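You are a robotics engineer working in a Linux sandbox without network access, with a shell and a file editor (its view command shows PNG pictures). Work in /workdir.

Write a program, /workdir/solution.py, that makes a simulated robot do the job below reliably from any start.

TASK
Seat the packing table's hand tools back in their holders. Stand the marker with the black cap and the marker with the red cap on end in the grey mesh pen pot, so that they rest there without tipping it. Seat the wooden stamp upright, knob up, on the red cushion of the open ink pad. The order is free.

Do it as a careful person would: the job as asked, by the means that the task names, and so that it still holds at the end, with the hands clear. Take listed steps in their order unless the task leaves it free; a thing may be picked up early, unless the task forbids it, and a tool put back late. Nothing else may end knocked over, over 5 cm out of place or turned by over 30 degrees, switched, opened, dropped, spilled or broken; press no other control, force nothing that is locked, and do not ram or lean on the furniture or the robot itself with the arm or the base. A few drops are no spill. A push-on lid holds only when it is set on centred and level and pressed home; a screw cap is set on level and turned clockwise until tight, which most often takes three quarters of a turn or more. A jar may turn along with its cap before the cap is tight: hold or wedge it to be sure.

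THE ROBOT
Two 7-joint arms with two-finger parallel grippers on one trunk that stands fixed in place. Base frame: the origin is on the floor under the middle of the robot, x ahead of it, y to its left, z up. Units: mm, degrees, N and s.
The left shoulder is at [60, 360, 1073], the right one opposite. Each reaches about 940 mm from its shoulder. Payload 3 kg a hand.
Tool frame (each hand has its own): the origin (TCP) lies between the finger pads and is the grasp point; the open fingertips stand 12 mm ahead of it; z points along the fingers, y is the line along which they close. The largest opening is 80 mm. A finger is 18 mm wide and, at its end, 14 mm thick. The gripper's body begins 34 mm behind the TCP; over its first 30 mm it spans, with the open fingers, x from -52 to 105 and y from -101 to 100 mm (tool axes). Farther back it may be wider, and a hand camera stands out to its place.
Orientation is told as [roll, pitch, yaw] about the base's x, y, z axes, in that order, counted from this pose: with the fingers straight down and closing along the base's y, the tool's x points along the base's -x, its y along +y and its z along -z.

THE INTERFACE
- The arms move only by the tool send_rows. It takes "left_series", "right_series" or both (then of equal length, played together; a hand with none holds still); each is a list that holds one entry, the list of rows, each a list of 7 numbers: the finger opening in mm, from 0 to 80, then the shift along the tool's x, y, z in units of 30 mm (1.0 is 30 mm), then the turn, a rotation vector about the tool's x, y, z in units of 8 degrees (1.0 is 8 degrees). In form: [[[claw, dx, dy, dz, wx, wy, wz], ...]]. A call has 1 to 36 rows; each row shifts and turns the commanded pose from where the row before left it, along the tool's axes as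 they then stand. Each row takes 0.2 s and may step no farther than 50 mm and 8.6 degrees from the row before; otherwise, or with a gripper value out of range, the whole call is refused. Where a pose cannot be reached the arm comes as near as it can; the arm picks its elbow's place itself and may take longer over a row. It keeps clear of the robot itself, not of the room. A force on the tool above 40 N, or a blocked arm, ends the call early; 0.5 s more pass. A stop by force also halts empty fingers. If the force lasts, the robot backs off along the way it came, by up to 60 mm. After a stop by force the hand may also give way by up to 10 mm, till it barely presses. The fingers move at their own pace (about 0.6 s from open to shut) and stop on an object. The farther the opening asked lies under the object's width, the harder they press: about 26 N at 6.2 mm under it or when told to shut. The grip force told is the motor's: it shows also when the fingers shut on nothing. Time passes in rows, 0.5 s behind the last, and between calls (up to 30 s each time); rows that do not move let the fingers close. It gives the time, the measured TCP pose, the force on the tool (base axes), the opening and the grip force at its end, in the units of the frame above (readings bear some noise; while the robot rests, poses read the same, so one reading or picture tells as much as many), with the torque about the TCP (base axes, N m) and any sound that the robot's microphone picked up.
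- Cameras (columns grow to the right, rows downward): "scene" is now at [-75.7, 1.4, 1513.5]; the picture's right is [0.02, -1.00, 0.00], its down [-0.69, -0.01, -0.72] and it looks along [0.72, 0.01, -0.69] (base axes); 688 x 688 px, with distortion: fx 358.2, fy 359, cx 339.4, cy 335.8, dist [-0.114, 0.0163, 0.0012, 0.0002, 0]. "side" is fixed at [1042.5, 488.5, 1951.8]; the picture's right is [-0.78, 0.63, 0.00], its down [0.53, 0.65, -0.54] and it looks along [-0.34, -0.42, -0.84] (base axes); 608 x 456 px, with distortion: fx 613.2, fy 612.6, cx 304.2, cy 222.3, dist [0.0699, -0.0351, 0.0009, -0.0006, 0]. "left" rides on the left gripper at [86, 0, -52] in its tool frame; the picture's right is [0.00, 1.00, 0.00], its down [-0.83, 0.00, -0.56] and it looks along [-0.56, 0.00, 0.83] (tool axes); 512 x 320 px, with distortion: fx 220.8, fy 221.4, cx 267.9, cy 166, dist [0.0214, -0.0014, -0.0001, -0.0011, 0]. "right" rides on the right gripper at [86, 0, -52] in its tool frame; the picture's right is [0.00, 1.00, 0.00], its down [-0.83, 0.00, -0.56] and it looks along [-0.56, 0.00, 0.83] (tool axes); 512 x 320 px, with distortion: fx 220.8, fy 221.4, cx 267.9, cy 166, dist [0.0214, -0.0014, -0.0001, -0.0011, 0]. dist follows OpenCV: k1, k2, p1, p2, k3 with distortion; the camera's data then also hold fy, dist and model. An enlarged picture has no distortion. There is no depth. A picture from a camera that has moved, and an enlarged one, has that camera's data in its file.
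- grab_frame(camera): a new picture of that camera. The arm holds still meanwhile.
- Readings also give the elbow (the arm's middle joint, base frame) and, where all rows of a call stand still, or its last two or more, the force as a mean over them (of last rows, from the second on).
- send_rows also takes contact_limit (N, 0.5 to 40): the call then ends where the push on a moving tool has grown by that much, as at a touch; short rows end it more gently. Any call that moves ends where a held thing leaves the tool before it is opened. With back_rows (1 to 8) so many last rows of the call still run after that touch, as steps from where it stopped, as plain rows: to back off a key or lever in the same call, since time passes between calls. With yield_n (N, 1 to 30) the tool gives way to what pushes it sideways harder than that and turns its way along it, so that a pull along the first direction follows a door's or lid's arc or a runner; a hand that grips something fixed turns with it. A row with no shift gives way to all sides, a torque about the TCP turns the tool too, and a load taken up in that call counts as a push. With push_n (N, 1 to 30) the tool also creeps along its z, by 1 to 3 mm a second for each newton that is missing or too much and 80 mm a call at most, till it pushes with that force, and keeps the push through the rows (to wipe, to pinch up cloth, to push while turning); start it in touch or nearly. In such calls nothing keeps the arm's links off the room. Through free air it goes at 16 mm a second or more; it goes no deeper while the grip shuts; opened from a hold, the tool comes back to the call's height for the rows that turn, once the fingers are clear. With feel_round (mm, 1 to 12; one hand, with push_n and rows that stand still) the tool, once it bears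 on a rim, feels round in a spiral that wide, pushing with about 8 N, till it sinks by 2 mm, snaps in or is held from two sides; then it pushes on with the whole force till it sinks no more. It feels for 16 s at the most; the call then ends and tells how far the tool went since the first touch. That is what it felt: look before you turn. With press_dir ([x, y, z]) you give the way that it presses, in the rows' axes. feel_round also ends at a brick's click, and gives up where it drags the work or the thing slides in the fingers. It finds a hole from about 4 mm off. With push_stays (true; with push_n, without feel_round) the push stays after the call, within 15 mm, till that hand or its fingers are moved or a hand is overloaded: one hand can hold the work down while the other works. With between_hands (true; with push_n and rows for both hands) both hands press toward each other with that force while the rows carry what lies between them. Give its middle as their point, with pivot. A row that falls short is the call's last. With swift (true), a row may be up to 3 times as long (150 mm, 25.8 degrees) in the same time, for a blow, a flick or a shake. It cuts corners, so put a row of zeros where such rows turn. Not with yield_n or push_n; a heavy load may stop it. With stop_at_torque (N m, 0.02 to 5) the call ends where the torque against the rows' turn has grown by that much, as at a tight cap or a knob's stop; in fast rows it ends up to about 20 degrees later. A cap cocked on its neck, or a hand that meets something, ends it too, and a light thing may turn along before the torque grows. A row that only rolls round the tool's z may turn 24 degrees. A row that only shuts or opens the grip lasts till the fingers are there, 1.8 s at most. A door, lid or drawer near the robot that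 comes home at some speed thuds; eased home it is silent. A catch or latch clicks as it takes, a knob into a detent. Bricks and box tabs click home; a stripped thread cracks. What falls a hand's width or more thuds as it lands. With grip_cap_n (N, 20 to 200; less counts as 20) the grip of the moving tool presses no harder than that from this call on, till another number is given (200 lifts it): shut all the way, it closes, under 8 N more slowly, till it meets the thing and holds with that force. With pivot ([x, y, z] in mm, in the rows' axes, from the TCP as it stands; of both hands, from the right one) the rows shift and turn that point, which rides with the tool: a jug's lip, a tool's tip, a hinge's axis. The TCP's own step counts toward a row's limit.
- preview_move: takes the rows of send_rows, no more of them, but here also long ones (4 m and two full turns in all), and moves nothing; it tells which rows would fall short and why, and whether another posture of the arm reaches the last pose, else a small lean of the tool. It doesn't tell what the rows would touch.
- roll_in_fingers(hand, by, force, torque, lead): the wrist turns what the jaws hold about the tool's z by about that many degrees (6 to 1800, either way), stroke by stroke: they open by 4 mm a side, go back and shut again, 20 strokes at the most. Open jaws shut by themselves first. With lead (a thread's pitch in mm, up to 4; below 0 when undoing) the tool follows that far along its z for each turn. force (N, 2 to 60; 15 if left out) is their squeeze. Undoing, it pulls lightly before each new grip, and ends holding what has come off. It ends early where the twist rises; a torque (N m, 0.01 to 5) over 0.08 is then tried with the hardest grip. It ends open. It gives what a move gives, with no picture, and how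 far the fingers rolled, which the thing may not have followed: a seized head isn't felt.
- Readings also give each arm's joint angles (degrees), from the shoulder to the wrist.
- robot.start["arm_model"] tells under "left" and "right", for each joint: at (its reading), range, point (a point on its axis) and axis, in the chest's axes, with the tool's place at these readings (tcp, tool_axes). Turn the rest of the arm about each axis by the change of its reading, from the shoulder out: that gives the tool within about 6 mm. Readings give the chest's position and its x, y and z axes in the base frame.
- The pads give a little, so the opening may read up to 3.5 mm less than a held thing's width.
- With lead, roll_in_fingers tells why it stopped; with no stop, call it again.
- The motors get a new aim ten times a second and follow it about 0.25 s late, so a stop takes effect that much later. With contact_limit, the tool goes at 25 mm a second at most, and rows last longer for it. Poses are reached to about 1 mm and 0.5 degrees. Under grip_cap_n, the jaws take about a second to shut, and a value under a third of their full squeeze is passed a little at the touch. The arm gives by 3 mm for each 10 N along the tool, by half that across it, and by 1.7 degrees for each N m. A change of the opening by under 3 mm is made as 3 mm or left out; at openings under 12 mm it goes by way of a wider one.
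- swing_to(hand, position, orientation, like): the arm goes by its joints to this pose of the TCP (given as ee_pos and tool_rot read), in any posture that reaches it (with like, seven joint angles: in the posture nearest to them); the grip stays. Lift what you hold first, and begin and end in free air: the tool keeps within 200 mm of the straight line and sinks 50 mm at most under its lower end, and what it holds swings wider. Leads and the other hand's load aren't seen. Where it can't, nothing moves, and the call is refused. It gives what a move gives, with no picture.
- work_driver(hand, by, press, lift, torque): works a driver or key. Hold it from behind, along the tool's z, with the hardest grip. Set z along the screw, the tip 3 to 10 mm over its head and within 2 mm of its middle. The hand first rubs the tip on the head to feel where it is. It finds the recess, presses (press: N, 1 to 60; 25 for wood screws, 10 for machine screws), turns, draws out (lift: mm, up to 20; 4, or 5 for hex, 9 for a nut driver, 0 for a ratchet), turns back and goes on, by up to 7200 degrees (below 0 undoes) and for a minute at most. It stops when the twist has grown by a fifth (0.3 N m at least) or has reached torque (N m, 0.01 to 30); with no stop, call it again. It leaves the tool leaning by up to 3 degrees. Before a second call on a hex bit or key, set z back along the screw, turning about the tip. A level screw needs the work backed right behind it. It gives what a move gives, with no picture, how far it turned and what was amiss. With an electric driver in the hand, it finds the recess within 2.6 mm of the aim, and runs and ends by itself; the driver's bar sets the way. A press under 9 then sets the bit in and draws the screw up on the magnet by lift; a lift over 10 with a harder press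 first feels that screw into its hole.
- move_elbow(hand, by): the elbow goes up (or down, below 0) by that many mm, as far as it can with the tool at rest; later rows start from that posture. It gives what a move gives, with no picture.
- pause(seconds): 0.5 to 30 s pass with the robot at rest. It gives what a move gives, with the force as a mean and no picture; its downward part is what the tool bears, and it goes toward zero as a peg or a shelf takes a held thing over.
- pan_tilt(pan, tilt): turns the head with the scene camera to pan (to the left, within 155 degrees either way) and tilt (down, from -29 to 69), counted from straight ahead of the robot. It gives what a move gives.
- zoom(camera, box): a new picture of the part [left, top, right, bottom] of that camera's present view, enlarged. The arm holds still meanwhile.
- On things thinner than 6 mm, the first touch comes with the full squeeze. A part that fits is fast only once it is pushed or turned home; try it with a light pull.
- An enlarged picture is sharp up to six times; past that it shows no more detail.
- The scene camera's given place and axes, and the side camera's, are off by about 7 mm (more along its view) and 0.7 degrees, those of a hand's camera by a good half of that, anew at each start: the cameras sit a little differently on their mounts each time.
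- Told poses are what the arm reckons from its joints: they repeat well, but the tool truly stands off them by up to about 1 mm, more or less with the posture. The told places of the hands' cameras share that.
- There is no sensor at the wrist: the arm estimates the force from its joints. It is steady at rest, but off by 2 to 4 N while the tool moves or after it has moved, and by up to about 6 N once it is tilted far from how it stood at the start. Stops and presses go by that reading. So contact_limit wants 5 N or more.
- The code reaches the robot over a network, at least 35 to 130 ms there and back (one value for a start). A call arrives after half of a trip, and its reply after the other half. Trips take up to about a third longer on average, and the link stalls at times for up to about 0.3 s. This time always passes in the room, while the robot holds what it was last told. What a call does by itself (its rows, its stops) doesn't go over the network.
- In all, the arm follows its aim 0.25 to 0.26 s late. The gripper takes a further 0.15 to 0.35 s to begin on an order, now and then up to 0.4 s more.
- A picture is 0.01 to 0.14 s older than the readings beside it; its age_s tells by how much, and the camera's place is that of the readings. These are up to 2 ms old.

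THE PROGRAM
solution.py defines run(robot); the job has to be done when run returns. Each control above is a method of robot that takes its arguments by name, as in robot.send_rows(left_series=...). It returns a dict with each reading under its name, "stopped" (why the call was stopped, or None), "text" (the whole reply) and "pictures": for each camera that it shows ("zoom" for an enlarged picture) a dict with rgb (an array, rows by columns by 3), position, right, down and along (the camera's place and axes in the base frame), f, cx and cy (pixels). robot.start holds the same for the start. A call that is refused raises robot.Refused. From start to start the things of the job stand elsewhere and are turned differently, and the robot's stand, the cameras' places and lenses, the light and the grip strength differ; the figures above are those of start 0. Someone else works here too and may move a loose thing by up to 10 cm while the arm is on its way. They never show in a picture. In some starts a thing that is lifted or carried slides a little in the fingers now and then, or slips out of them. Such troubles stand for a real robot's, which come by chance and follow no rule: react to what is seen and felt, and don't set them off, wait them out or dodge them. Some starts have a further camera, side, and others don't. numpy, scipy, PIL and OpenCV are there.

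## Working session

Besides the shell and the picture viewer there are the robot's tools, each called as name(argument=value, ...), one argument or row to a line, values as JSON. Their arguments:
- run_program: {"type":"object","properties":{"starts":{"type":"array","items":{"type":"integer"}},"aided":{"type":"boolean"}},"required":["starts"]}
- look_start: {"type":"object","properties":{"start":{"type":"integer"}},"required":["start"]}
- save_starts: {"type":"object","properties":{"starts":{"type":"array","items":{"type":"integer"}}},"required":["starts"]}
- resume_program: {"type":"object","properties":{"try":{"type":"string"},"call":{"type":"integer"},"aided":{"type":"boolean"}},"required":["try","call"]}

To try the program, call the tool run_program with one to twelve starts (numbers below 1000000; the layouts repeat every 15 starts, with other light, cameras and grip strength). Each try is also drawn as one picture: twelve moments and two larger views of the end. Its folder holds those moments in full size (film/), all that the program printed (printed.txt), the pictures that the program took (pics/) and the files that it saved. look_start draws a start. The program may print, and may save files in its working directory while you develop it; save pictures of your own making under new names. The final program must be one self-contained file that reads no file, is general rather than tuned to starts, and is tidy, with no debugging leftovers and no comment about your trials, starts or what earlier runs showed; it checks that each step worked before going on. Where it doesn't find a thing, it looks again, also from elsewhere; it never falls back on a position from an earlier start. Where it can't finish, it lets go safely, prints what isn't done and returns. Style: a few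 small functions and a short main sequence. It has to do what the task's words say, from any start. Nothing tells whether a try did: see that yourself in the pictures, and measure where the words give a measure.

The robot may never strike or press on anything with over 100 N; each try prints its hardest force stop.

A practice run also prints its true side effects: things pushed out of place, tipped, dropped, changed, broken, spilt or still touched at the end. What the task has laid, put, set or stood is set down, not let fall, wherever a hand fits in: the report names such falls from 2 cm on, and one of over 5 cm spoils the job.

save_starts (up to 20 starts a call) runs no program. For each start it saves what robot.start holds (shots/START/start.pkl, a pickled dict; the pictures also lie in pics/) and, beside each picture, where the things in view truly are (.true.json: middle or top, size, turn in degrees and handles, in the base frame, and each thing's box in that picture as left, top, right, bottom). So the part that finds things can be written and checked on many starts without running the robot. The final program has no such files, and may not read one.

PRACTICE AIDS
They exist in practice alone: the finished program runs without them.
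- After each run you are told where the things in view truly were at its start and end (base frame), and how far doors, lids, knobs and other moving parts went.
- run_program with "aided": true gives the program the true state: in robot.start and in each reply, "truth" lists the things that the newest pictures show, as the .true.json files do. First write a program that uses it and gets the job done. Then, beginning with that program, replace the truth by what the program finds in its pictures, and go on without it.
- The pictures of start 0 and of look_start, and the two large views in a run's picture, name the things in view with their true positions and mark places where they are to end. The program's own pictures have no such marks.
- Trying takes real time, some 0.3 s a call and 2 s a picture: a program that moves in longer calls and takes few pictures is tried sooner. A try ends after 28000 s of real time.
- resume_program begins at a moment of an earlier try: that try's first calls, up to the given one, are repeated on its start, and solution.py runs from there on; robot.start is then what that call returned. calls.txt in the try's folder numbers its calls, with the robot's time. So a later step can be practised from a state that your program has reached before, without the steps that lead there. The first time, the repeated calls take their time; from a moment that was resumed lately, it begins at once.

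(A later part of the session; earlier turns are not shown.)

```bash
cd /workdir; mkdir -p dev; cat > dev/summ.py <<'E'
import pickle,json,glob,sys
import numpy as np, cv2
for s in range(20):
    d=pickle.load(open(f'shots/{s}/start.pkl','rb'))
    th={}
    for f in glob.glob(f'shots/{s}/pics/*.true.json'):
        for t in json.load(open(f))['things']:
            t.pop('box',None); th[json.dumps(t)]=t
    print(s, list(d['pictures']), d['left_ee_pos'], d['right_ee_pos'], d['head pan, tilt'], d['chest position'])
    for t in sorted(th.values(),key=lambda t:t['name']): print('    ',t)
E
python3 dev/summ.py
python3 -c "
import cv2,numpy as np
for k in range(0,20,6):
    ims=[cv2.resize(cv2.imread(f'shots/{s}/pics/000_scene.png')[130:430,90:600],None,fx=1.5,fy=1.5,interpolation=cv2.INTER_CUBIC) for s in range(k,min(k+6,20))]
    while len(ims)<6: ims.append(ims[0]*0)
    cv2.imwrite(f'dev/m{k}.png',np.vstack([np.hstack(ims[i:i+2]) for i in (0,2,4)]))
"
```

```text
0 ['scene', 'right', 'left', 'side'] [574.4, 165.8, 1057.0] [561.7, -371.2, 1040.7] [0.9, 43.6] [0.1, -0.2, 1073.1]
     {'name': 'ink pad', 'top': [674.0, 253.0, 774.0], 'size': [96.0, 58.0], 'yaw': -92.0}
     {'name': 'ink pad', 'centre': [710.0, 252.0, 768.0], 'size': [110.0, 144.0, 16.0], 'yaw': -92.0, 'tilt': 0, 'foot_top_z': [760.0, 776.0]}
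     {'name': 'inspection stamp', 'centre': [783.0, -481.0, 798.0], 'size': [58.0, 32.0, 77.0], 'yaw': -147.0, 'tilt': 0, 'foot_top_z': [760.0, 837.0]}
     {'name': 'marker pen', 'centre': [626.0, -64.0, 769.0], 'size': [135.0, 20.0, 18.0], 'yaw': 105.0, 'tilt': 0, 'foot_top_z': [760.0, 778.0]}
     {'name': 'marker pen', 'centre': [737.0, -243.0, 769.0], 'size': [135.0, 20.0, 18.0], 'yaw': -15.0, 'tilt': 0, 'foot_top_z': [760.0, 778.0]}
     {'name': 'pen pot', 'top': [730.0, 57.0, 764.0], 'size': [55.0, 55.0], 'yaw': -12.0}
     {'name': 'pen pot', 'centre': [730.0, 57.0, 809.0], 'size': [80.0, 80.0, 98.0], 'yaw': -12.0, 'tilt': 0, 'foot_top_z': [760.0, 858.0]}
1 ['scene', 'right', 'left', 'side'] [536.2, 247.0, 1052.6] [520.8, -227.4, 1054.9] [-4.3, 49.8] [-0.0, 0.2, 1073.0]
     {'name': 'ink pad', 'top': [694.0, 279.0, 774.0], 'size': [96.0, 58.0], 'yaw': -81.0}
     {'name': 'ink pad', 'centre': [730.0, 285.0, 768.0], 'size': [110.0, 144.0, 16.0], 'yaw': -81.0, 'tilt': 0, 'foot_top_z': [760.0, 776.0]}
     {'name': 'inspection stamp', 'centre': [838.0, -307.0, 798.0], 'size': [58.0, 32.0, 77.0], 'yaw': -95.0, 'tilt': 0, 'foot_top_z': [760.0, 837.0]}
     {'name': 'marker pen', 'centre': [754.0, 178.0, 769.0], 'size': [135.0, 20.0, 18.0], 'yaw': -169.0, 'tilt': 0, 'foot_top_z': [760.0, 778.0]}
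     {'name': 'marker pen', 'centre': [718.0, -151.0, 769.0], 'size': [135.0, 20.0, 18.0], 'yaw': 153.0, 'tilt': 0, 'foot_top_z': [760.0, 778.0]}
     {'name': 'pen pot', 'top': [853.0, 55.0, 764.0], 'size': [55.0, 55.0], 'yaw': -2.0}
     {'name': 'pen pot', 'centre': [853.0, 55.0, 809.0], 'size': [80.0, 80.0, 98.0], 'yaw': -2.0, 'tilt': 0, 'foot_top_z': [760.0, 858.0]}
2 ['scene', 'right', 'left', 'side'] [620.9, 154.9, 980.2] [547.7, -252.2, 983.4] [0.3, 37.0] [-0.0, 0.2, 1073.1]
     {'name': 'blue and white tea cup', 'centre': [958.0, 98.0, 794.0], 'size': [75.0, 73.0, 60.0], 'yaw': -52.0, 'tilt': 0, 'foot_top_z': [764.0, 824.0]}
     {'name': 'blue and white tea cup', 'centre': [966.0, 192.0, 794.0], 'size': [75.0, 73.0, 60.0], 'yaw': 51.0, 'tilt': 0, 'foot_top_z': [764.0, 824.0]}
     {'name': 'blue and white tea cup', 'centre': [956.0, 1.0, 794.0], 'size': [75.0, 73.0, 60.0], 'yaw': 3.0, 'tilt': 0, 'foot_top_z': [764.0, 824.0]}
     {'name': 'blue and white tea cup', 'centre': [968.0, 293.0, 794.0], 'size': [75.0, 73.0, 60.0], 'yaw': 25.0, 'tilt': 0, 'foot_top_z': [764.0, 824.0]}
     {'name': 'gold label sticker', 'centre': [895.0, 415.0, 760.0], 'size': [30.0, 30.0, 0.0], 'yaw': -90.0, 'tilt': 0, 'foot_top_z': [760.0, 761.0]}
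     {'name': 'ink pad', 'top': [688.0, 280.0, 774.0], 'size': [96.0, 58.0], 'yaw': 96.0}
     {'name': 'ink pad', 'centre': [652.0, 276.0, 768.0], 'size': [110.0, 144.0, 16.0], 'yaw': 96.0, 'tilt': 0, 'foot_top_z': [760.0, 776.0]}
     {'name': 'inspection stamp', 'centre': [649.0, -441.0, 798.0], 'size': [58.0, 32.0, 77.0], 'yaw': 33.0, 'tilt': 0, 'foot_top_z': [760.0, 837.0]}
     {'name': 'marker pen', 'centre': [647.0, 75.0, 769.0], 'size': [135.0, 20.0, 18.0], 'yaw': -54.0, 'tilt': 0, 'foot_top_z': [760.0, 778.0]}
     {'name': 'marker pen', 'centre': [707.0, -261.0, 769.0], 'size': [135.0, 20.0, 18.0], 'yaw': 146.0, 'tilt': 0, 'foot_top_z': [760.0, 778.0]}
     {'name': 'pen pot', 'top': [783.0, 53.0, 764.0], 'size': [55.0, 55.0], 'yaw': 173.0}
     {'name': 'pen pot', 'centre': [783.0, 53.0, 809.0], 'size': [80.0, 80.0, 98.0], 'yaw': 173.0, 'tilt': 0, 'foot_top_z': [760.0, 858.0]}
3 ['scene', 'right', 'left', 'side'] [506.2, 175.9, 997.4] [619.6, -290.5, 1080.7] [1.5, 32.5] [-0.0, -0.2, 1072.8]
     {'name': 'ink pad', 'top': [675.0, 225.0, 774.0], 'size': [96.0, 58.0], 'yaw': -38.0}
     {'name': 'ink pad', 'centre': [697.0, 254.0, 768.0], 'size': [110.0, 144.0, 16.0], 'yaw': -38.0, 'tilt': 0, 'foot_top_z': [760.0, 776.0]}
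     {'name': 'inspection stamp', 'centre': [802.0, -442.0, 798.0], 'size': [58.0, 32.0, 77.0], 'yaw': 165.0, 'tilt': 0, 'foot_top_z': [760.0, 837.0]}
     {'name': 'marker pen', 'centre': [654.0, 78.0, 769.0], 'size': [135.0, 20.0, 18.0], 'yaw': 18.0, 'tilt': 0, 'foot_top_z': [760.0, 778.0]}
     {'name': 'marker pen', 'centre': [615.0, -293.0, 769.0], 'size': [135.0, 20.0, 18.0], 'yaw': -98.0, 'tilt': 0, 'foot_top_z': [760.0, 778.0]}
     {'name': 'pen pot', 'top': [667.0, -18.0, 764.0], 'size': [55.0, 55.0], 'yaw': 82.0}
     {'name': 'pen pot', 'centre': [667.0, -18.0, 809.0], 'size': [80.0, 80.0, 98.0], 'yaw': 82.0, 'tilt': 0, 'foot_top_z': [760.0, 858.0]}
4 ['scene', 'right', 'left', 'side'] [596.5, 184.9, 1061.3] [533.1, -232.3, 986.1] [-1.3, 37.0] [0.1, -0.1, 1073.0]
     {'name': 'blue and white tea cup', 'centre': [916.0, 143.0, 794.0], 'size': [75.0, 73.0, 60.0], 'yaw': 51.0, 'tilt': 0, 'foot_top_z': [764.0, 824.0]}
     {'name': 'blue and white tea cup', 'centre': [918.0, 243.0, 794.0], 'size': [75.0, 73.0, 60.0], 'yaw': 25.0, 'tilt': 0, 'foot_top_z': [764.0, 824.0]}
     {'name': 'blue and white tea cup', 'centre': [908.0, 48.0, 794.0], 'size': [75.0, 73.0, 60.0], 'yaw': -52.0, 'tilt': 0, 'foot_top_z': [764.0, 824.0]}
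     {'name': 'gold label sticker', 'centre': [845.0, 365.0, 760.0], 'size': [30.0, 30.0, 0.0], 'yaw': -90.0, 'tilt': 0, 'foot_top_z': [760.0, 761.0]}
     {'name': 'gold label sticker', 'centre': [845.0, 405.0, 760.0], 'size': [30.0, 30.0, 0.0], 'yaw': -90.0, 'tilt': 0, 'foot_top_z': [760.0, 761.0]}
     {'name': 'ink pad', 'top': [707.0, 267.0, 774.0], 'size': [96.0, 58.0], 'yaw': 85.0}
     {'name': 'ink pad', 'centre': [671.0, 270.0, 768.0], 'size': [110.0, 144.0, 16.0], 'yaw': 85.0, 'tilt': 0, 'foot_top_z': [760.0, 776.0]}
     {'name': 'inspection stamp', 'centre': [573.0, -353.0, 798.0], 'size': [58.0, 32.0, 77.0], 'yaw': -71.0, 'tilt': 0, 'foot_top_z': [760.0, 837.0]}
     {'name': 'marker pen', 'centre': [587.0, 105.0, 769.0], 'size': [135.0, 20.0, 18.0], 'yaw': -109.0, 'tilt': 0, 'foot_top_z': [760.0, 778.0]}
     {'name': 'marker pen', 'centre': [602.0, -156.0, 769.0], 'size': [135.0, 20.0, 18.0], 'yaw': 2.0, 'tilt': 0, 'foot_top_z': [760.0, 778.0]}
     {'name': 'pen pot', 'top': [746.0, -188.0, 764.0], 'size': [55.0, 55.0], 'yaw': 160.0}
     {'name': 'pen pot', 'centre': [746.0, -188.0, 809.0], 'size': [80.0, 80.0, 98.0], 'yaw': 160.0, 'tilt': 0, 'foot_top_z': [760.0, 858.0]}
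     {'name': 'shipping box', 'centre': [925.0, -330.0, 825.0], 'size': [351.0, 221.0, 130.0], 'yaw': -90.0, 'tilt': 0, 'foot_top_z': [760.0, 890.0]}
5 ['scene', 'right', 'left', 'side'] [617.1, 123.4, 1080.0] [474.2, -319.2, 1054.2] [-9.7, 41.4] [0.1, 0.0, 1073.1]
     {'name': 'blue and white tea cup', 'centre': [916.0, 143.0, 794.0], 'size': [75.0, 73.0, 60.0], 'yaw': 51.0, 'tilt': 0, 'foot_top_z': [764.0, 824.0]}
     {'name': 'blue and white tea cup', 'centre': [908.0, 48.0, 794.0], 'size': [75.0, 73.0, 60.0], 'yaw': -52.0, 'tilt': 0, 'foot_top_z': [764.0, 824.0]}
     {'name': 'blue and white tea cup', 'centre': [918.0, 243.0, 794.0], 'size': [75.0, 73.0, 60.0], 'yaw': 25.0, 'tilt': 0, 'foot_top_z': [764.0, 824.0]}
     {'name': 'blue and white tea cup', 'centre': [906.0, -49.0, 794.0], 'size': [75.0, 73.0, 60.0], 'yaw': 3.0, 'tilt': 0, 'foot_top_z': [764.0, 824.0]}
     {'name': 'ink pad', 'top': [619.0, 246.0, 774.0], 'size': [96.0, 58.0], 'yaw': -25.0}
     {'name': 'ink pad', 'centre': [634.0, 279.0, 768.0], 'size': [110.0, 144.0, 16.0], 'yaw': -25.0, 'tilt': 0, 'foot_top_z': [760.0, 776.0]}
     {'name': 'inspection stamp', 'centre': [595.0, -446.0, 798.0], 'size': [58.0, 32.0, 77.0], 'yaw': 17.0, 'tilt': 0, 'foot_top_z': [760.0, 837.0]}
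     {'name': 'marker pen', 'centre': [726.0, 147.0, 769.0], 'size': [135.0, 20.0, 18.0], 'yaw': 171.0, 'tilt': 0, 'foot_top_z': [760.0, 778.0]}
     {'name': 'marker pen', 'centre': [691.0, -389.0, 769.0], 'size': [135.0, 20.0, 18.0], 'yaw': 176.0, 'tilt': 0, 'foot_top_z': [760.0, 778.0]}
     {'name': 'pen pot', 'top': [665.0, -289.0, 764.0], 'size': [55.0, 55.0], 'yaw': 96.0}
     {'name': 'pen pot', 'centre': [665.0, -289.0, 809.0], 'size': [80.0, 80.0, 98.0], 'yaw': 96.0, 'tilt': 0, 'foot_top_z': [760.0, 858.0]}
6 ['scene', 'right', 'left', 'side'] [543.7, 180.0, 1061.5] [470.2, -351.3, 1065.6] [-4.4, 47.5] [-0.1, 0.1, 1072.9]
     {'name': 'ink pad', 'top': [654.0, 219.0, 774.0], 'size': [96.0, 58.0], 'yaw': -128.0}
     {'name': 'ink pad', 'centre': [682.0, 197.0, 768.0], 'size': [110.0, 144.0, 16.0], 'yaw': -128.0, 'tilt': 0, 'foot_top_z': [760.0, 776.0]}
     {'name': 'inspection stamp', 'centre': [765.0, -525.0, 798.0], 'size': [58.0, 32.0, 77.0], 'yaw': -159.0, 'tilt': 0, 'foot_top_z': [760.0, 837.0]}
     {'name': 'marker pen', 'centre': [744.0, 25.0, 769.0], 'size': [135.0, 20.0, 18.0], 'yaw': 41.0, 'tilt': 0, 'foot_top_z': [760.0, 778.0]}
     {'name': 'marker pen', 'centre': [690.0, -83.0, 769.0], 'size': [135.0, 20.0, 18.0], 'yaw': 23.0, 'tilt': 0, 'foot_top_z': [760.0, 778.0]}
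     {'name': 'pen pot', 'top': [782.0, -235.0, 764.0], 'size': [55.0, 55.0], 'yaw': 20.0}
     {'name': 'pen pot', 'centre': [782.0, -235.0, 809.0], 'size': [80.0, 80.0, 98.0], 'yaw': 20.0, 'tilt': 0, 'foot_top_z': [760.0, 858.0]}
7 ['scene', 'right', 'left', 'side'] [544.2, 153.7, 994.6] [473.5, -311.8, 1083.7] [-5.5, 42.9] [0.1, 0.0, 1073.0]
     {'name': 'ink pad', 'top': [661.0, 279.0, 774.0], 'size': [96.0, 58.0], 'yaw': -123.0}
     {'name': 'ink pad', 'centre': [691.0, 259.0, 768.0], 'size': [110.0, 144.0, 16.0], 'yaw': -123.0, 'tilt': 0, 'foot_top_z': [760.0, 776.0]}
     {'name': 'inspection stamp', 'centre': [648.0, -384.0, 798.0], 'size': [58.0, 32.0, 77.0], 'yaw': -132.0, 'tilt': 0, 'foot_top_z': [760.0, 837.0]}
     {'name': 'marker pen', 'centre': [762.0, 40.0, 769.0], 'size': [135.0, 20.0, 18.0], 'yaw': -154.0, 'tilt': 0, 'foot_top_z': [760.0, 778.0]}
     {'name': 'marker pen', 'centre': [650.0, -184.0, 769.0], 'size': [135.0, 20.0, 18.0], 'yaw': 30.0, 'tilt': 0, 'foot_top_z': [760.0, 778.0]}
     {'name': 'pen pot', 'top': [794.0, -146.0, 764.0], 'size': [55.0, 55.0], 'yaw': -175.0}
     {'name': 'pen pot', 'centre': [794.0, -146.0, 809.0], 'size': [80.0, 80.0, 98.0], 'yaw': -175.0, 'tilt': 0, 'foot_top_z': [760.0, 858.0]}
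8 ['scene', 'right', 'left', 'side'] [517.0, 180.8, 980.9] [497.9, -229.7, 1072.8] [3.8, 42.6] [0.1, -0.1, 1073.1]
     {'name': 'ink pad', 'top': [736.0, 255.0, 774.0], 'size': [96.0, 58.0], 'yaw': -155.0}
     {'name': 'ink pad', 'centre': [751.0, 222.0, 768.0], 'size': [110.0, 144.0, 16.0], 'yaw': -155.0, 'tilt': 0, 'foot_top_z': [760.0, 776.0]}
     {'name': 'inspection stamp', 'centre': [808.0, -443.0, 798.0], 'size': [58.0, 32.0, 77.0], 'yaw': 101.0, 'tilt': 0, 'foot_top_z': [760.0, 837.0]}
     {'name': 'marker pen', 'centre': [614.0, 71.0, 769.0], 'size': [135.0, 20.0, 18.0], 'yaw': 98.0, 'tilt': 0, 'foot_top_z': [760.0, 778.0]}
     {'name': 'marker pen', 'centre': [641.0, -168.0, 769.0], 'size': [135.0, 20.0, 18.0], 'yaw': -21.0, 'tilt': 0, 'foot_top_z': [760.0, 778.0]}
     {'name': 'pen pot', 'top': [773.0, -31.0, 764.0], 'size': [55.0, 55.0], 'yaw': 140.0}
     {'name': 'pen pot', 'centre': [773.0, -31.0, 809.0], 'size': [80.0, 80.0, 98.0], 'yaw': 140.0, 'tilt': 0, 'foot_top_z': [760.0, 858.0]}
9 ['scene', 'right', 'left', 'side'] [583.8, 140.6, 1040.0] [424.8, -319.4, 982.1] [-6.8, 33.6] [0.0, -0.0, 1073.0]
     {'name': 'ink pad', 'top': [687.0, 236.0, 774.0], 'size': [96.0, 58.0], 'yaw': 75.0}
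     {'name': 'ink pad', 'centre': [652.0, 246.0, 768.0], 'size': [110.0, 144.0, 16.0], 'yaw': 75.0, 'tilt': 0, 'foot_top_z': [760.0, 776.0]}
     {'name': 'inspection stamp', 'centre': [765.0, -482.0, 798.0], 'size': [58.0, 32.0, 77.0], 'yaw': -117.0, 'tilt': 0, 'foot_top_z': [760.0, 837.0]}
     {'name': 'marker pen', 'centre': [671.0, -98.0, 769.0], 'size': [135.0, 20.0, 18.0], 'yaw': -65.0, 'tilt': 0, 'foot_top_z': [760.0, 778.0]}
     {'name': 'marker pen', 'centre': [685.0, -304.0, 769.0], 'size': [135.0, 20.0, 18.0], 'yaw': 119.0, 'tilt': 0, 'foot_top_z': [760.0, 778.0]}
     {'name': 'pen pot', 'top': [627.0, 42.0, 764.0], 'size': [55.0, 55.0], 'yaw': 6.0}
     {'name': 'pen pot', 'centre': [627.0, 42.0, 809.0], 'size': [80.0, 80.0, 98.0], 'yaw': 6.0, 'tilt': 0, 'foot_top_z': [760.0, 858.0]}
10 ['scene', 'right', 'left', 'side'] [564.8, 124.8, 1065.1] [535.2, -227.2, 1046.3] [0.1, 50.0] [-0.0, -0.0, 1073.1]
     {'name': 'ink pad', 'top': [703.0, 225.0, 774.0], 'size': [96.0, 58.0], 'yaw': -34.0}
     {'name': 'ink pad', 'centre': [723.0, 255.0, 768.0], 'size': [110.0, 144.0, 16.0], 'yaw': -34.0, 'tilt': 0, 'foot_top_z': [760.0, 776.0]}
     {'name': 'inspection stamp', 'centre': [619.0, -253.0, 798.0], 'size': [58.0, 32.0, 77.0], 'yaw': 64.0, 'tilt': 0, 'foot_top_z': [760.0, 837.0]}
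     {'name': 'marker pen', 'centre': [752.0, 64.0, 769.0], 'size': [135.0, 20.0, 18.0], 'yaw': -19.0, 'tilt': 0, 'foot_top_z': [760.0, 778.0]}
     {'name': 'marker pen', 'centre': [735.0, -319.0, 769.0], 'size': [135.0, 20.0, 18.0], 'yaw': -91.0, 'tilt': 0, 'foot_top_z': [760.0, 778.0]}
     {'name': 'pen pot', 'top': [786.0, -36.0, 764.0], 'size': [55.0, 55.0], 'yaw': -98.0}
     {'name': 'pen pot', 'centre': [786.0, -36.0, 809.0], 'size': [80.0, 80.0, 98.0], 'yaw': -98.0, 'tilt': 0, 'foot_top_z': [760.0, 858.0]}
11 ['scene', 'right', 'left', 'side'] [498.9, 154.5, 1049.0] [556.2, -326.8, 974.7] [-5.4, 43.4] [-0.1, -0.1, 1073.1]
     {'name': 'ink pad', 'top': [665.0, 278.0, 774.0], 'size': [96.0, 58.0], 'yaw': -166.0}
     {'name': 'ink pad', 'centre': [674.0, 243.0, 768.0], 'size': [110.0, 144.0, 16.0], 'yaw': -166.0, 'tilt': 0, 'foot_top_z': [760.0, 776.0]}
     {'name': 'inspection stamp', 'centre': [760.0, -424.0, 798.0], 'size': [58.0, 32.0, 77.0], 'yaw': 133.0, 'tilt': 0, 'foot_top_z': [760.0, 837.0]}
     {'name': 'marker pen', 'centre': [662.0, 37.0, 769.0], 'size': [135.0, 20.0, 18.0], 'yaw': 158.0, 'tilt': 0, 'foot_top_z': [760.0, 778.0]}
     {'name': 'marker pen', 'centre': [713.0, -307.0, 769.0], 'size': [135.0, 20.0, 18.0], 'yaw': -75.0, 'tilt': 0, 'foot_top_z': [760.0, 778.0]}
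     {'name': 'pen pot', 'top': [682.0, -75.0, 764.0], 'size': [55.0, 55.0], 'yaw': 147.0}
     {'name': 'pen pot', 'centre': [682.0, -75.0, 809.0], 'size': [80.0, 80.0, 98.0], 'yaw': 147.0, 'tilt': 0, 'foot_top_z': [760.0, 858.0]}
12 ['scene', 'right', 'left', 'side'] [546.0, 207.2, 1079.1] [601.6, -307.3, 1017.0] [1.8, 47.1] [-0.0, -0.0, 1073.2]
     {'name': 'ink pad', 'top': [728.0, 282.0, 774.0], 'size': [96.0, 58.0], 'yaw': -27.0}
     {'name': 'ink pad', 'centre': [744.0, 314.0, 768.0], 'size': [110.0, 144.0, 16.0], 'yaw': -27.0, 'tilt': 0, 'foot_top_z': [760.0, 776.0]}
     {'name': 'inspection stamp', 'centre': [704.0, -342.0, 798.0], 'size': [58.0, 32.0, 77.0], 'yaw': 75.0, 'tilt': 0, 'foot_top_z': [760.0, 837.0]}
     {'name': 'marker pen', 'centre': [652.0, 155.0, 769.0], 'size': [135.0, 20.0, 18.0], 'yaw': 44.0, 'tilt': 0, 'foot_top_z': [760.0, 778.0]}
     {'name': 'marker pen', 'centre': [662.0, -217.0, 769.0], 'size': [135.0, 20.0, 18.0], 'yaw': 178.0, 'tilt': 0, 'foot_top_z': [760.0, 778.0]}
     {'name': 'pen pot', 'top': [785.0, 10.0, 764.0], 'size': [55.0, 55.0], 'yaw': -74.0}
     {'name': 'pen pot', 'centre': [785.0, 10.0, 809.0], 'size': [80.0, 80.0, 98.0], 'yaw': -74.0, 'tilt': 0, 'foot_top_z': [760.0, 858.0]}
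     {'name': 'shipping box', 'centre': [975.0, -280.0, 825.0], 'size': [351.0, 221.0, 130.0], 'yaw': -90.0, 'tilt': 0, 'foot_top_z': [760.0, 890.0]}
13 ['scene', 'right', 'left', 'side'] [626.8, 192.4, 1038.0] [471.6, -238.0, 998.3] [-10.9, 55.1] [0.0, 0.1, 1072.8]
     {'name': 'blue and white tea cup', 'centre': [968.0, 193.0, 794.0], 'size': [75.0, 73.0, 60.0], 'yaw': 25.0, 'tilt': 0, 'foot_top_z': [764.0, 824.0]}
     {'name': 'blue and white tea cup', 'centre': [966.0, 93.0, 794.0], 'size': [75.0, 73.0, 60.0], 'yaw': 51.0, 'tilt': 0, 'foot_top_z': [764.0, 824.0]}
     {'name': 'check scale tare button', 'centre': [896.0, 440.0, 779.0], 'handles': [[896.0, 440.0, 781.0]], 'moves': 'slides', 'axis': [0.0, 0.0, -1.0], 'now': -0.0, 'shut_open': [0.0, 2.0]}
     {'name': 'gold label sticker', 'centre': [895.0, 315.0, 760.0], 'size': [30.0, 30.0, 0.0], 'yaw': -90.0, 'tilt': 0, 'foot_top_z': [760.0, 761.0]}
     {'name': 'gold label sticker', 'centre': [895.0, 355.0, 760.0], 'size': [30.0, 30.0, 0.0], 'yaw': -90.0, 'tilt': 0, 'foot_top_z': [760.0, 761.0]}
     {'name': 'gold label sticker', 'centre': [935.0, 315.0, 760.0], 'size': [30.0, 30.0, 0.0], 'yaw': -90.0, 'tilt': 0, 'foot_top_z': [760.0, 761.0]}
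     {'name': 'gold label sticker', 'centre': [935.0, 355.0, 760.0], 'size': [30.0, 30.0, 0.0], 'yaw': -90.0, 'tilt': 0, 'foot_top_z': [760.0, 761.0]}
     {'name': 'ink pad', 'top': [767.0, 196.0, 774.0], 'size': [96.0, 58.0], 'yaw': 2.0}
     {'name': 'ink pad', 'centre': [766.0, 232.0, 768.0], 'size': [110.0, 144.0, 16.0], 'yaw': 2.0, 'tilt': 0, 'foot_top_z': [760.0, 776.0]}
     {'name': 'inspection stamp', 'centre': [793.0, -438.0, 798.0], 'size': [58.0, 32.0, 77.0], 'yaw': -18.0, 'tilt': 0, 'foot_top_z': [760.0, 837.0]}
     {'name': 'marker pen', 'centre': [679.0, 34.0, 769.0], 'size': [135.0, 20.0, 18.0], 'yaw': -125.0, 'tilt': 0, 'foot_top_z': [760.0, 778.0]}
     {'name': 'marker pen', 'centre': [690.0, -265.0, 769.0], 'size': [135.0, 20.0, 18.0], 'yaw': -1.0, 'tilt': 0, 'foot_top_z': [760.0, 778.0]}
     {'name': 'pen pot', 'top': [796.0, -5.0, 764.0], 'size': [55.0, 55.0], 'yaw': -20.0}
     {'name': 'pen pot', 'centre': [796.0, -5.0, 809.0], 'size': [80.0, 80.0, 98.0], 'yaw': -20.0, 'tilt': 0, 'foot_top_z': [760.0, 858.0]}
     {'name': 'sticker backing card', 'centre': [935.0, 335.0, 760.0], 'size': [85.0, 125.0, 0.0], 'yaw': -90.0, 'tilt': 0, 'foot_top_z': [760.0, 760.0]}
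14 ['scene', 'right', 'left', 'side'] [550.1, 144.2, 1054.0] [596.1, -351.5, 1031.2] [-6.5, 48.4] [0.1, 0.0, 1072.9]
     {'name': 'ink pad', 'top': [747.0, 260.0, 774.0], 'size': [96.0, 58.0], 'yaw': 5.0}
     {'name': 'ink pad', 'centre': [744.0, 296.0, 768.0], 'size': [110.0, 144.0, 16.0], 'yaw': 5.0, 'tilt': 0, 'foot_top_z': [760.0, 776.0]}
     {'name': 'inspection stamp', 'centre': [715.0, -445.0, 798.0], 'size': [58.0, 32.0, 77.0], 'yaw': -76.0, 'tilt': 0, 'foot_top_z': [760.0, 837.0]}
     {'name': 'marker pen', 'centre': [792.0, 67.0, 769.0], 'size': [135.0, 20.0, 18.0], 'yaw': 18.0, 'tilt': 0, 'foot_top_z': [760.0, 778.0]}
     {'name': 'marker pen', 'centre': [745.0, -325.0, 769.0], 'size': [135.0, 20.0, 18.0], 'yaw': 28.0, 'tilt': 0, 'foot_top_z': [760.0, 778.0]}
     {'name': 'pen pot', 'top': [855.0, -144.0, 764.0], 'size': [55.0, 55.0], 'yaw': 174.0}
     {'name': 'pen pot', 'centre': [855.0, -144.0, 809.0], 'size': [80.0, 80.0, 98.0], 'yaw': 174.0, 'tilt': 0, 'foot_top_z': [760.0, 858.0]}
15 ['scene', 'right', 'left', 'side'] [598.4, 132.4, 1028.6] [437.8, -319.7, 978.5] [-8.9, 48.3] [0.0, 0.2, 1073.2]
     {'name': 'blue and white tea cup', 'centre': [966.0, 142.0, 794.0], 'size': [75.0, 73.0, 60.0], 'yaw': 51.0, 'tilt': 0, 'foot_top_z': [764.0, 824.0]}
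     {'name': 'blue and white tea cup', 'centre': [958.0, 48.0, 794.0], 'size': [75.0, 73.0, 60.0], 'yaw': -52.0, 'tilt': 0, 'foot_top_z': [764.0, 824.0]}
     {'name': 'ink pad', 'top': [674.0, 253.0, 774.0], 'size': [96.0, 58.0], 'yaw': -92.0}
     {'name': 'ink pad', 'centre': [710.0, 252.0, 768.0], 'size': [110.0, 144.0, 16.0], 'yaw': -92.0, 'tilt': 0, 'foot_top_z': [760.0, 776.0]}
     {'name': 'inspection stamp', 'centre': [783.0, -481.0, 798.0], 'size': [58.0, 32.0, 77.0], 'yaw': -147.0, 'tilt': 0, 'foot_top_z': [760.0, 837.0]}
     {'name': 'marker pen', 'centre': [626.0, -64.0, 769.0], 'size': [135.0, 20.0, 18.0], 'yaw': 105.0, 'tilt': 0, 'foot_top_z': [760.0, 778.0]}
     {'name': 'marker pen', 'centre': [737.0, -243.0, 769.0], 'size': [135.0, 20.0, 18.0], 'yaw': -15.0, 'tilt': 0, 'foot_top_z': [760.0, 778.0]}
     {'name': 'pen pot', 'top': [730.0, 57.0, 764.0], 'size': [55.0, 55.0], 'yaw': -12.0}
     {'name': 'pen pot', 'centre': [730.0, 57.0, 809.0], 'size': [80.0, 80.0, 98.0], 'yaw': -12.0, 'tilt': 0, 'foot_top_z': [760.0, 858.0]}
16 ['scene', 'right', 'left', 'side'] [621.9, 214.5, 1003.1] [621.9, -310.3, 1054.4] [8.9, 29.6] [0.0, -0.0, 1073.0]
     {'name': 'blue and white tea cup', 'centre': [1016.0, 192.0, 794.0], 'size': [75.0, 73.0, 60.0], 'yaw': 51.0, 'tilt': 0, 'foot_top_z': [764.0, 824.0]}
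     {'name': 'ink pad', 'top': [694.0, 279.0, 774.0], 'size': [96.0, 58.0], 'yaw': -81.0}
     {'name': 'ink pad', 'centre': [730.0, 285.0, 768.0], 'size': [110.0, 144.0, 16.0], 'yaw': -81.0, 'tilt': 0, 'foot_top_z': [760.0, 776.0]}
     {'name': 'inspection stamp', 'centre': [838.0, -307.0, 798.0], 'size': [58.0, 32.0, 77.0], 'yaw': -95.0, 'tilt': 0, 'foot_top_z': [760.0, 837.0]}
     {'name': 'marker pen', 'centre': [754.0, 178.0, 769.0], 'size': [135.0, 20.0, 18.0], 'yaw': -169.0, 'tilt': 0, 'foot_top_z': [760.0, 778.0]}
     {'name': 'marker pen', 'centre': [718.0, -151.0, 769.0], 'size': [135.0, 20.0, 18.0], 'yaw': 153.0, 'tilt': 0, 'foot_top_z': [760.0, 778.0]}
     {'name': 'pen pot', 'top': [853.0, 55.0, 764.0], 'size': [55.0, 55.0], 'yaw': -2.0}
     {'name': 'pen pot', 'centre': [853.0, 55.0, 809.0], 'size': [80.0, 80.0, 98.0], 'yaw': -2.0, 'tilt': 0, 'foot_top_z': [760.0, 858.0]}
17 ['scene', 'right', 'left', 'side'] [637.5, 178.5, 1040.6] [574.3, -246.8, 989.1] [-6.5, 51.0] [0.1, -0.1, 1073.0]
     {'name': 'blue and white tea cup', 'centre': [966.0, 192.0, 794.0], 'size': [75.0, 73.0, 60.0], 'yaw': 51.0, 'tilt': 0, 'foot_top_z': [764.0, 824.0]}
     {'name': 'blue and white tea cup', 'centre': [958.0, 98.0, 794.0], 'size': [75.0, 73.0, 60.0], 'yaw': -52.0, 'tilt': 0, 'foot_top_z': [764.0, 824.0]}
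     {'name': 'blue and white tea cup', 'centre': [968.0, 293.0, 794.0], 'size': [75.0, 73.0, 60.0], 'yaw': 25.0, 'tilt': 0, 'foot_top_z': [764.0, 824.0]}
     {'name': 'blue and white tea cup', 'centre': [956.0, 1.0, 794.0], 'size': [75.0, 73.0, 60.0], 'yaw': 3.0, 'tilt': 0, 'foot_top_z': [764.0, 824.0]}
     {'name': 'gold label sticker', 'centre': [895.0, 415.0, 760.0], 'size': [30.0, 30.0, 0.0], 'yaw': -90.0, 'tilt': 0, 'foot_top_z': [760.0, 761.0]}
     {'name': 'ink pad', 'top': [688.0, 280.0, 774.0], 'size': [96.0, 58.0], 'yaw': 96.0}
     {'name': 'ink pad', 'centre': [652.0, 276.0, 768.0], 'size': [110.0, 144.0, 16.0], 'yaw': 96.0, 'tilt': 0, 'foot_top_z': [760.0, 776.0]}
     {'name': 'inspection stamp', 'centre': [649.0, -441.0, 798.0], 'size': [58.0, 32.0, 77.0], 'yaw': 33.0, 'tilt': 0, 'foot_top_z': [760.0, 837.0]}
     {'name': 'marker pen', 'centre': [647.0, 75.0, 769.0], 'size': [135.0, 20.0, 18.0], 'yaw': -54.0, 'tilt': 0, 'foot_top_z': [760.0, 778.0]}
     {'name': 'marker pen', 'centre': [707.0, -261.0, 769.0], 'size': [135.0, 20.0, 18.0], 'yaw': 146.0, 'tilt': 0, 'foot_top_z': [760.0, 778.0]}
     {'name': 'pen pot', 'top': [783.0, 53.0, 764.0], 'size': [55.0, 55.0], 'yaw': 173.0}
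     {'name': 'pen pot', 'centre': [783.0, 53.0, 809.0], 'size': [80.0, 80.0, 98.0], 'yaw': 173.0, 'tilt': 0, 'foot_top_z': [760.0, 858.0]}
     {'name': 'shipping box', 'centre': [975.0, -280.0, 825.0], 'size': [351.0, 221.0, 130.0], 'yaw': -90.0, 'tilt': 0, 'foot_top_z': [760.0, 890.0]}
18 ['scene', 'right', 'left', 'side'] [584.5, 104.7, 1009.4] [500.8, -261.0, 1083.7] [2.0, 47.2] [-0.2, 0.0, 1072.9]
     {'name': 'blue and white tea cup', 'centre': [958.0, 48.0, 794.0], 'size': [75.0, 73.0, 60.0], 'yaw': -52.0, 'tilt': 0, 'foot_top_z': [764.0, 824.0]}
     {'name': 'blue and white tea cup', 'centre': [966.0, 142.0, 794.0], 'size': [75.0, 73.0, 60.0], 'yaw': 51.0, 'tilt': 0, 'foot_top_z': [764.0, 824.0]}
     {'name': 'ink pad', 'top': [675.0, 225.0, 774.0], 'size': [96.0, 58.0], 'yaw': -38.0}
     {'name': 'ink pad', 'centre': [697.0, 254.0, 768.0], 'size': [110.0, 144.0, 16.0], 'yaw': -38.0, 'tilt': 0, 'foot_top_z': [760.0, 776.0]}
     {'name': 'inspection stamp', 'centre': [802.0, -442.0, 798.0], 'size': [58.0, 32.0, 77.0], 'yaw': 165.0, 'tilt': 0, 'foot_top_z': [760.0, 837.0]}
     {'name': 'marker pen', 'centre': [654.0, 78.0, 769.0], 'size': [135.0, 20.0, 18.0], 'yaw': 18.0, 'tilt': 0, 'foot_top_z': [760.0, 778.0]}
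     {'name': 'marker pen', 'centre': [615.0, -293.0, 769.0], 'size': [135.0, 20.0, 18.0], 'yaw': -98.0, 'tilt': 0, 'foot_top_z': [760.0, 778.0]}
     {'name': 'pen pot', 'top': [667.0, -18.0, 764.0], 'size': [55.0, 55.0], 'yaw': 82.0}
     {'name': 'pen pot', 'centre': [667.0, -18.0, 809.0], 'size': [80.0, 80.0, 98.0], 'yaw': 82.0, 'tilt': 0, 'foot_top_z': [760.0, 858.0]}
19 ['scene', 'right', 'left', 'side'] [578.7, 122.1, 1067.2] [566.0, -286.0, 980.2] [-9.5, 41.2] [0.1, 0.2, 1073.0]
     {'name': 'blue and white tea cup', 'centre': [908.0, 48.0, 794.0], 'size': [75.0, 73.0, 60.0], 'yaw': -52.0, 'tilt': 0, 'foot_top_z': [764.0, 824.0]}
     {'name': 'blue and white tea cup', 'centre': [916.0, 143.0, 794.0], 'size': [75.0, 73.0, 60.0], 'yaw': 51.0, 'tilt': 0, 'foot_top_z': [764.0, 824.0]}
     {'name': 'ink pad', 'top': [707.0, 267.0, 774.0], 'size': [96.0, 58.0], 'yaw': 85.0}
     {'name': 'ink pad', 'centre': [671.0, 270.0, 768.0], 'size': [110.0, 144.0, 16.0], 'yaw': 85.0, 'tilt': 0, 'foot_top_z': [760.0, 776.0]}
     {'name': 'inspection stamp', 'centre': [573.0, -353.0, 798.0], 'size': [58.0, 32.0, 77.0], 'yaw': -71.0, 'tilt': 0, 'foot_top_z': [760.0, 837.0]}
     {'name': 'marker pen', 'centre': [587.0, 105.0, 769.0], 'size': [135.0, 20.0, 18.0], 'yaw': -109.0, 'tilt': 0, 'foot_top_z': [760.0, 778.0]}
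     {'name': 'marker pen', 'centre': [602.0, -156.0, 769.0], 'size': [135.0, 20.0, 18.0], 'yaw': 2.0, 'tilt': 0, 'foot_top_z': [760.0, 778.0]}
     {'name': 'pen pot', 'top': [746.0, -188.0, 764.0], 'size': [55.0, 55.0], 'yaw': 160.0}
     {'name': 'pen pot', 'centre': [746.0, -188.0, 809.0], 'size': [80.0, 80.0, 98.0], 'yaw': 160.0, 'tilt': 0, 'foot_top_z': [760.0, 858.0]}
     {'name': 'shipping box', 'centre': [925.0, -330.0, 825.0], 'size': [351.0, 221.0, 130.0], 'yaw': -90.0, 'tilt': 0, 'foot_top_z': [760.0, 890.0]}
```

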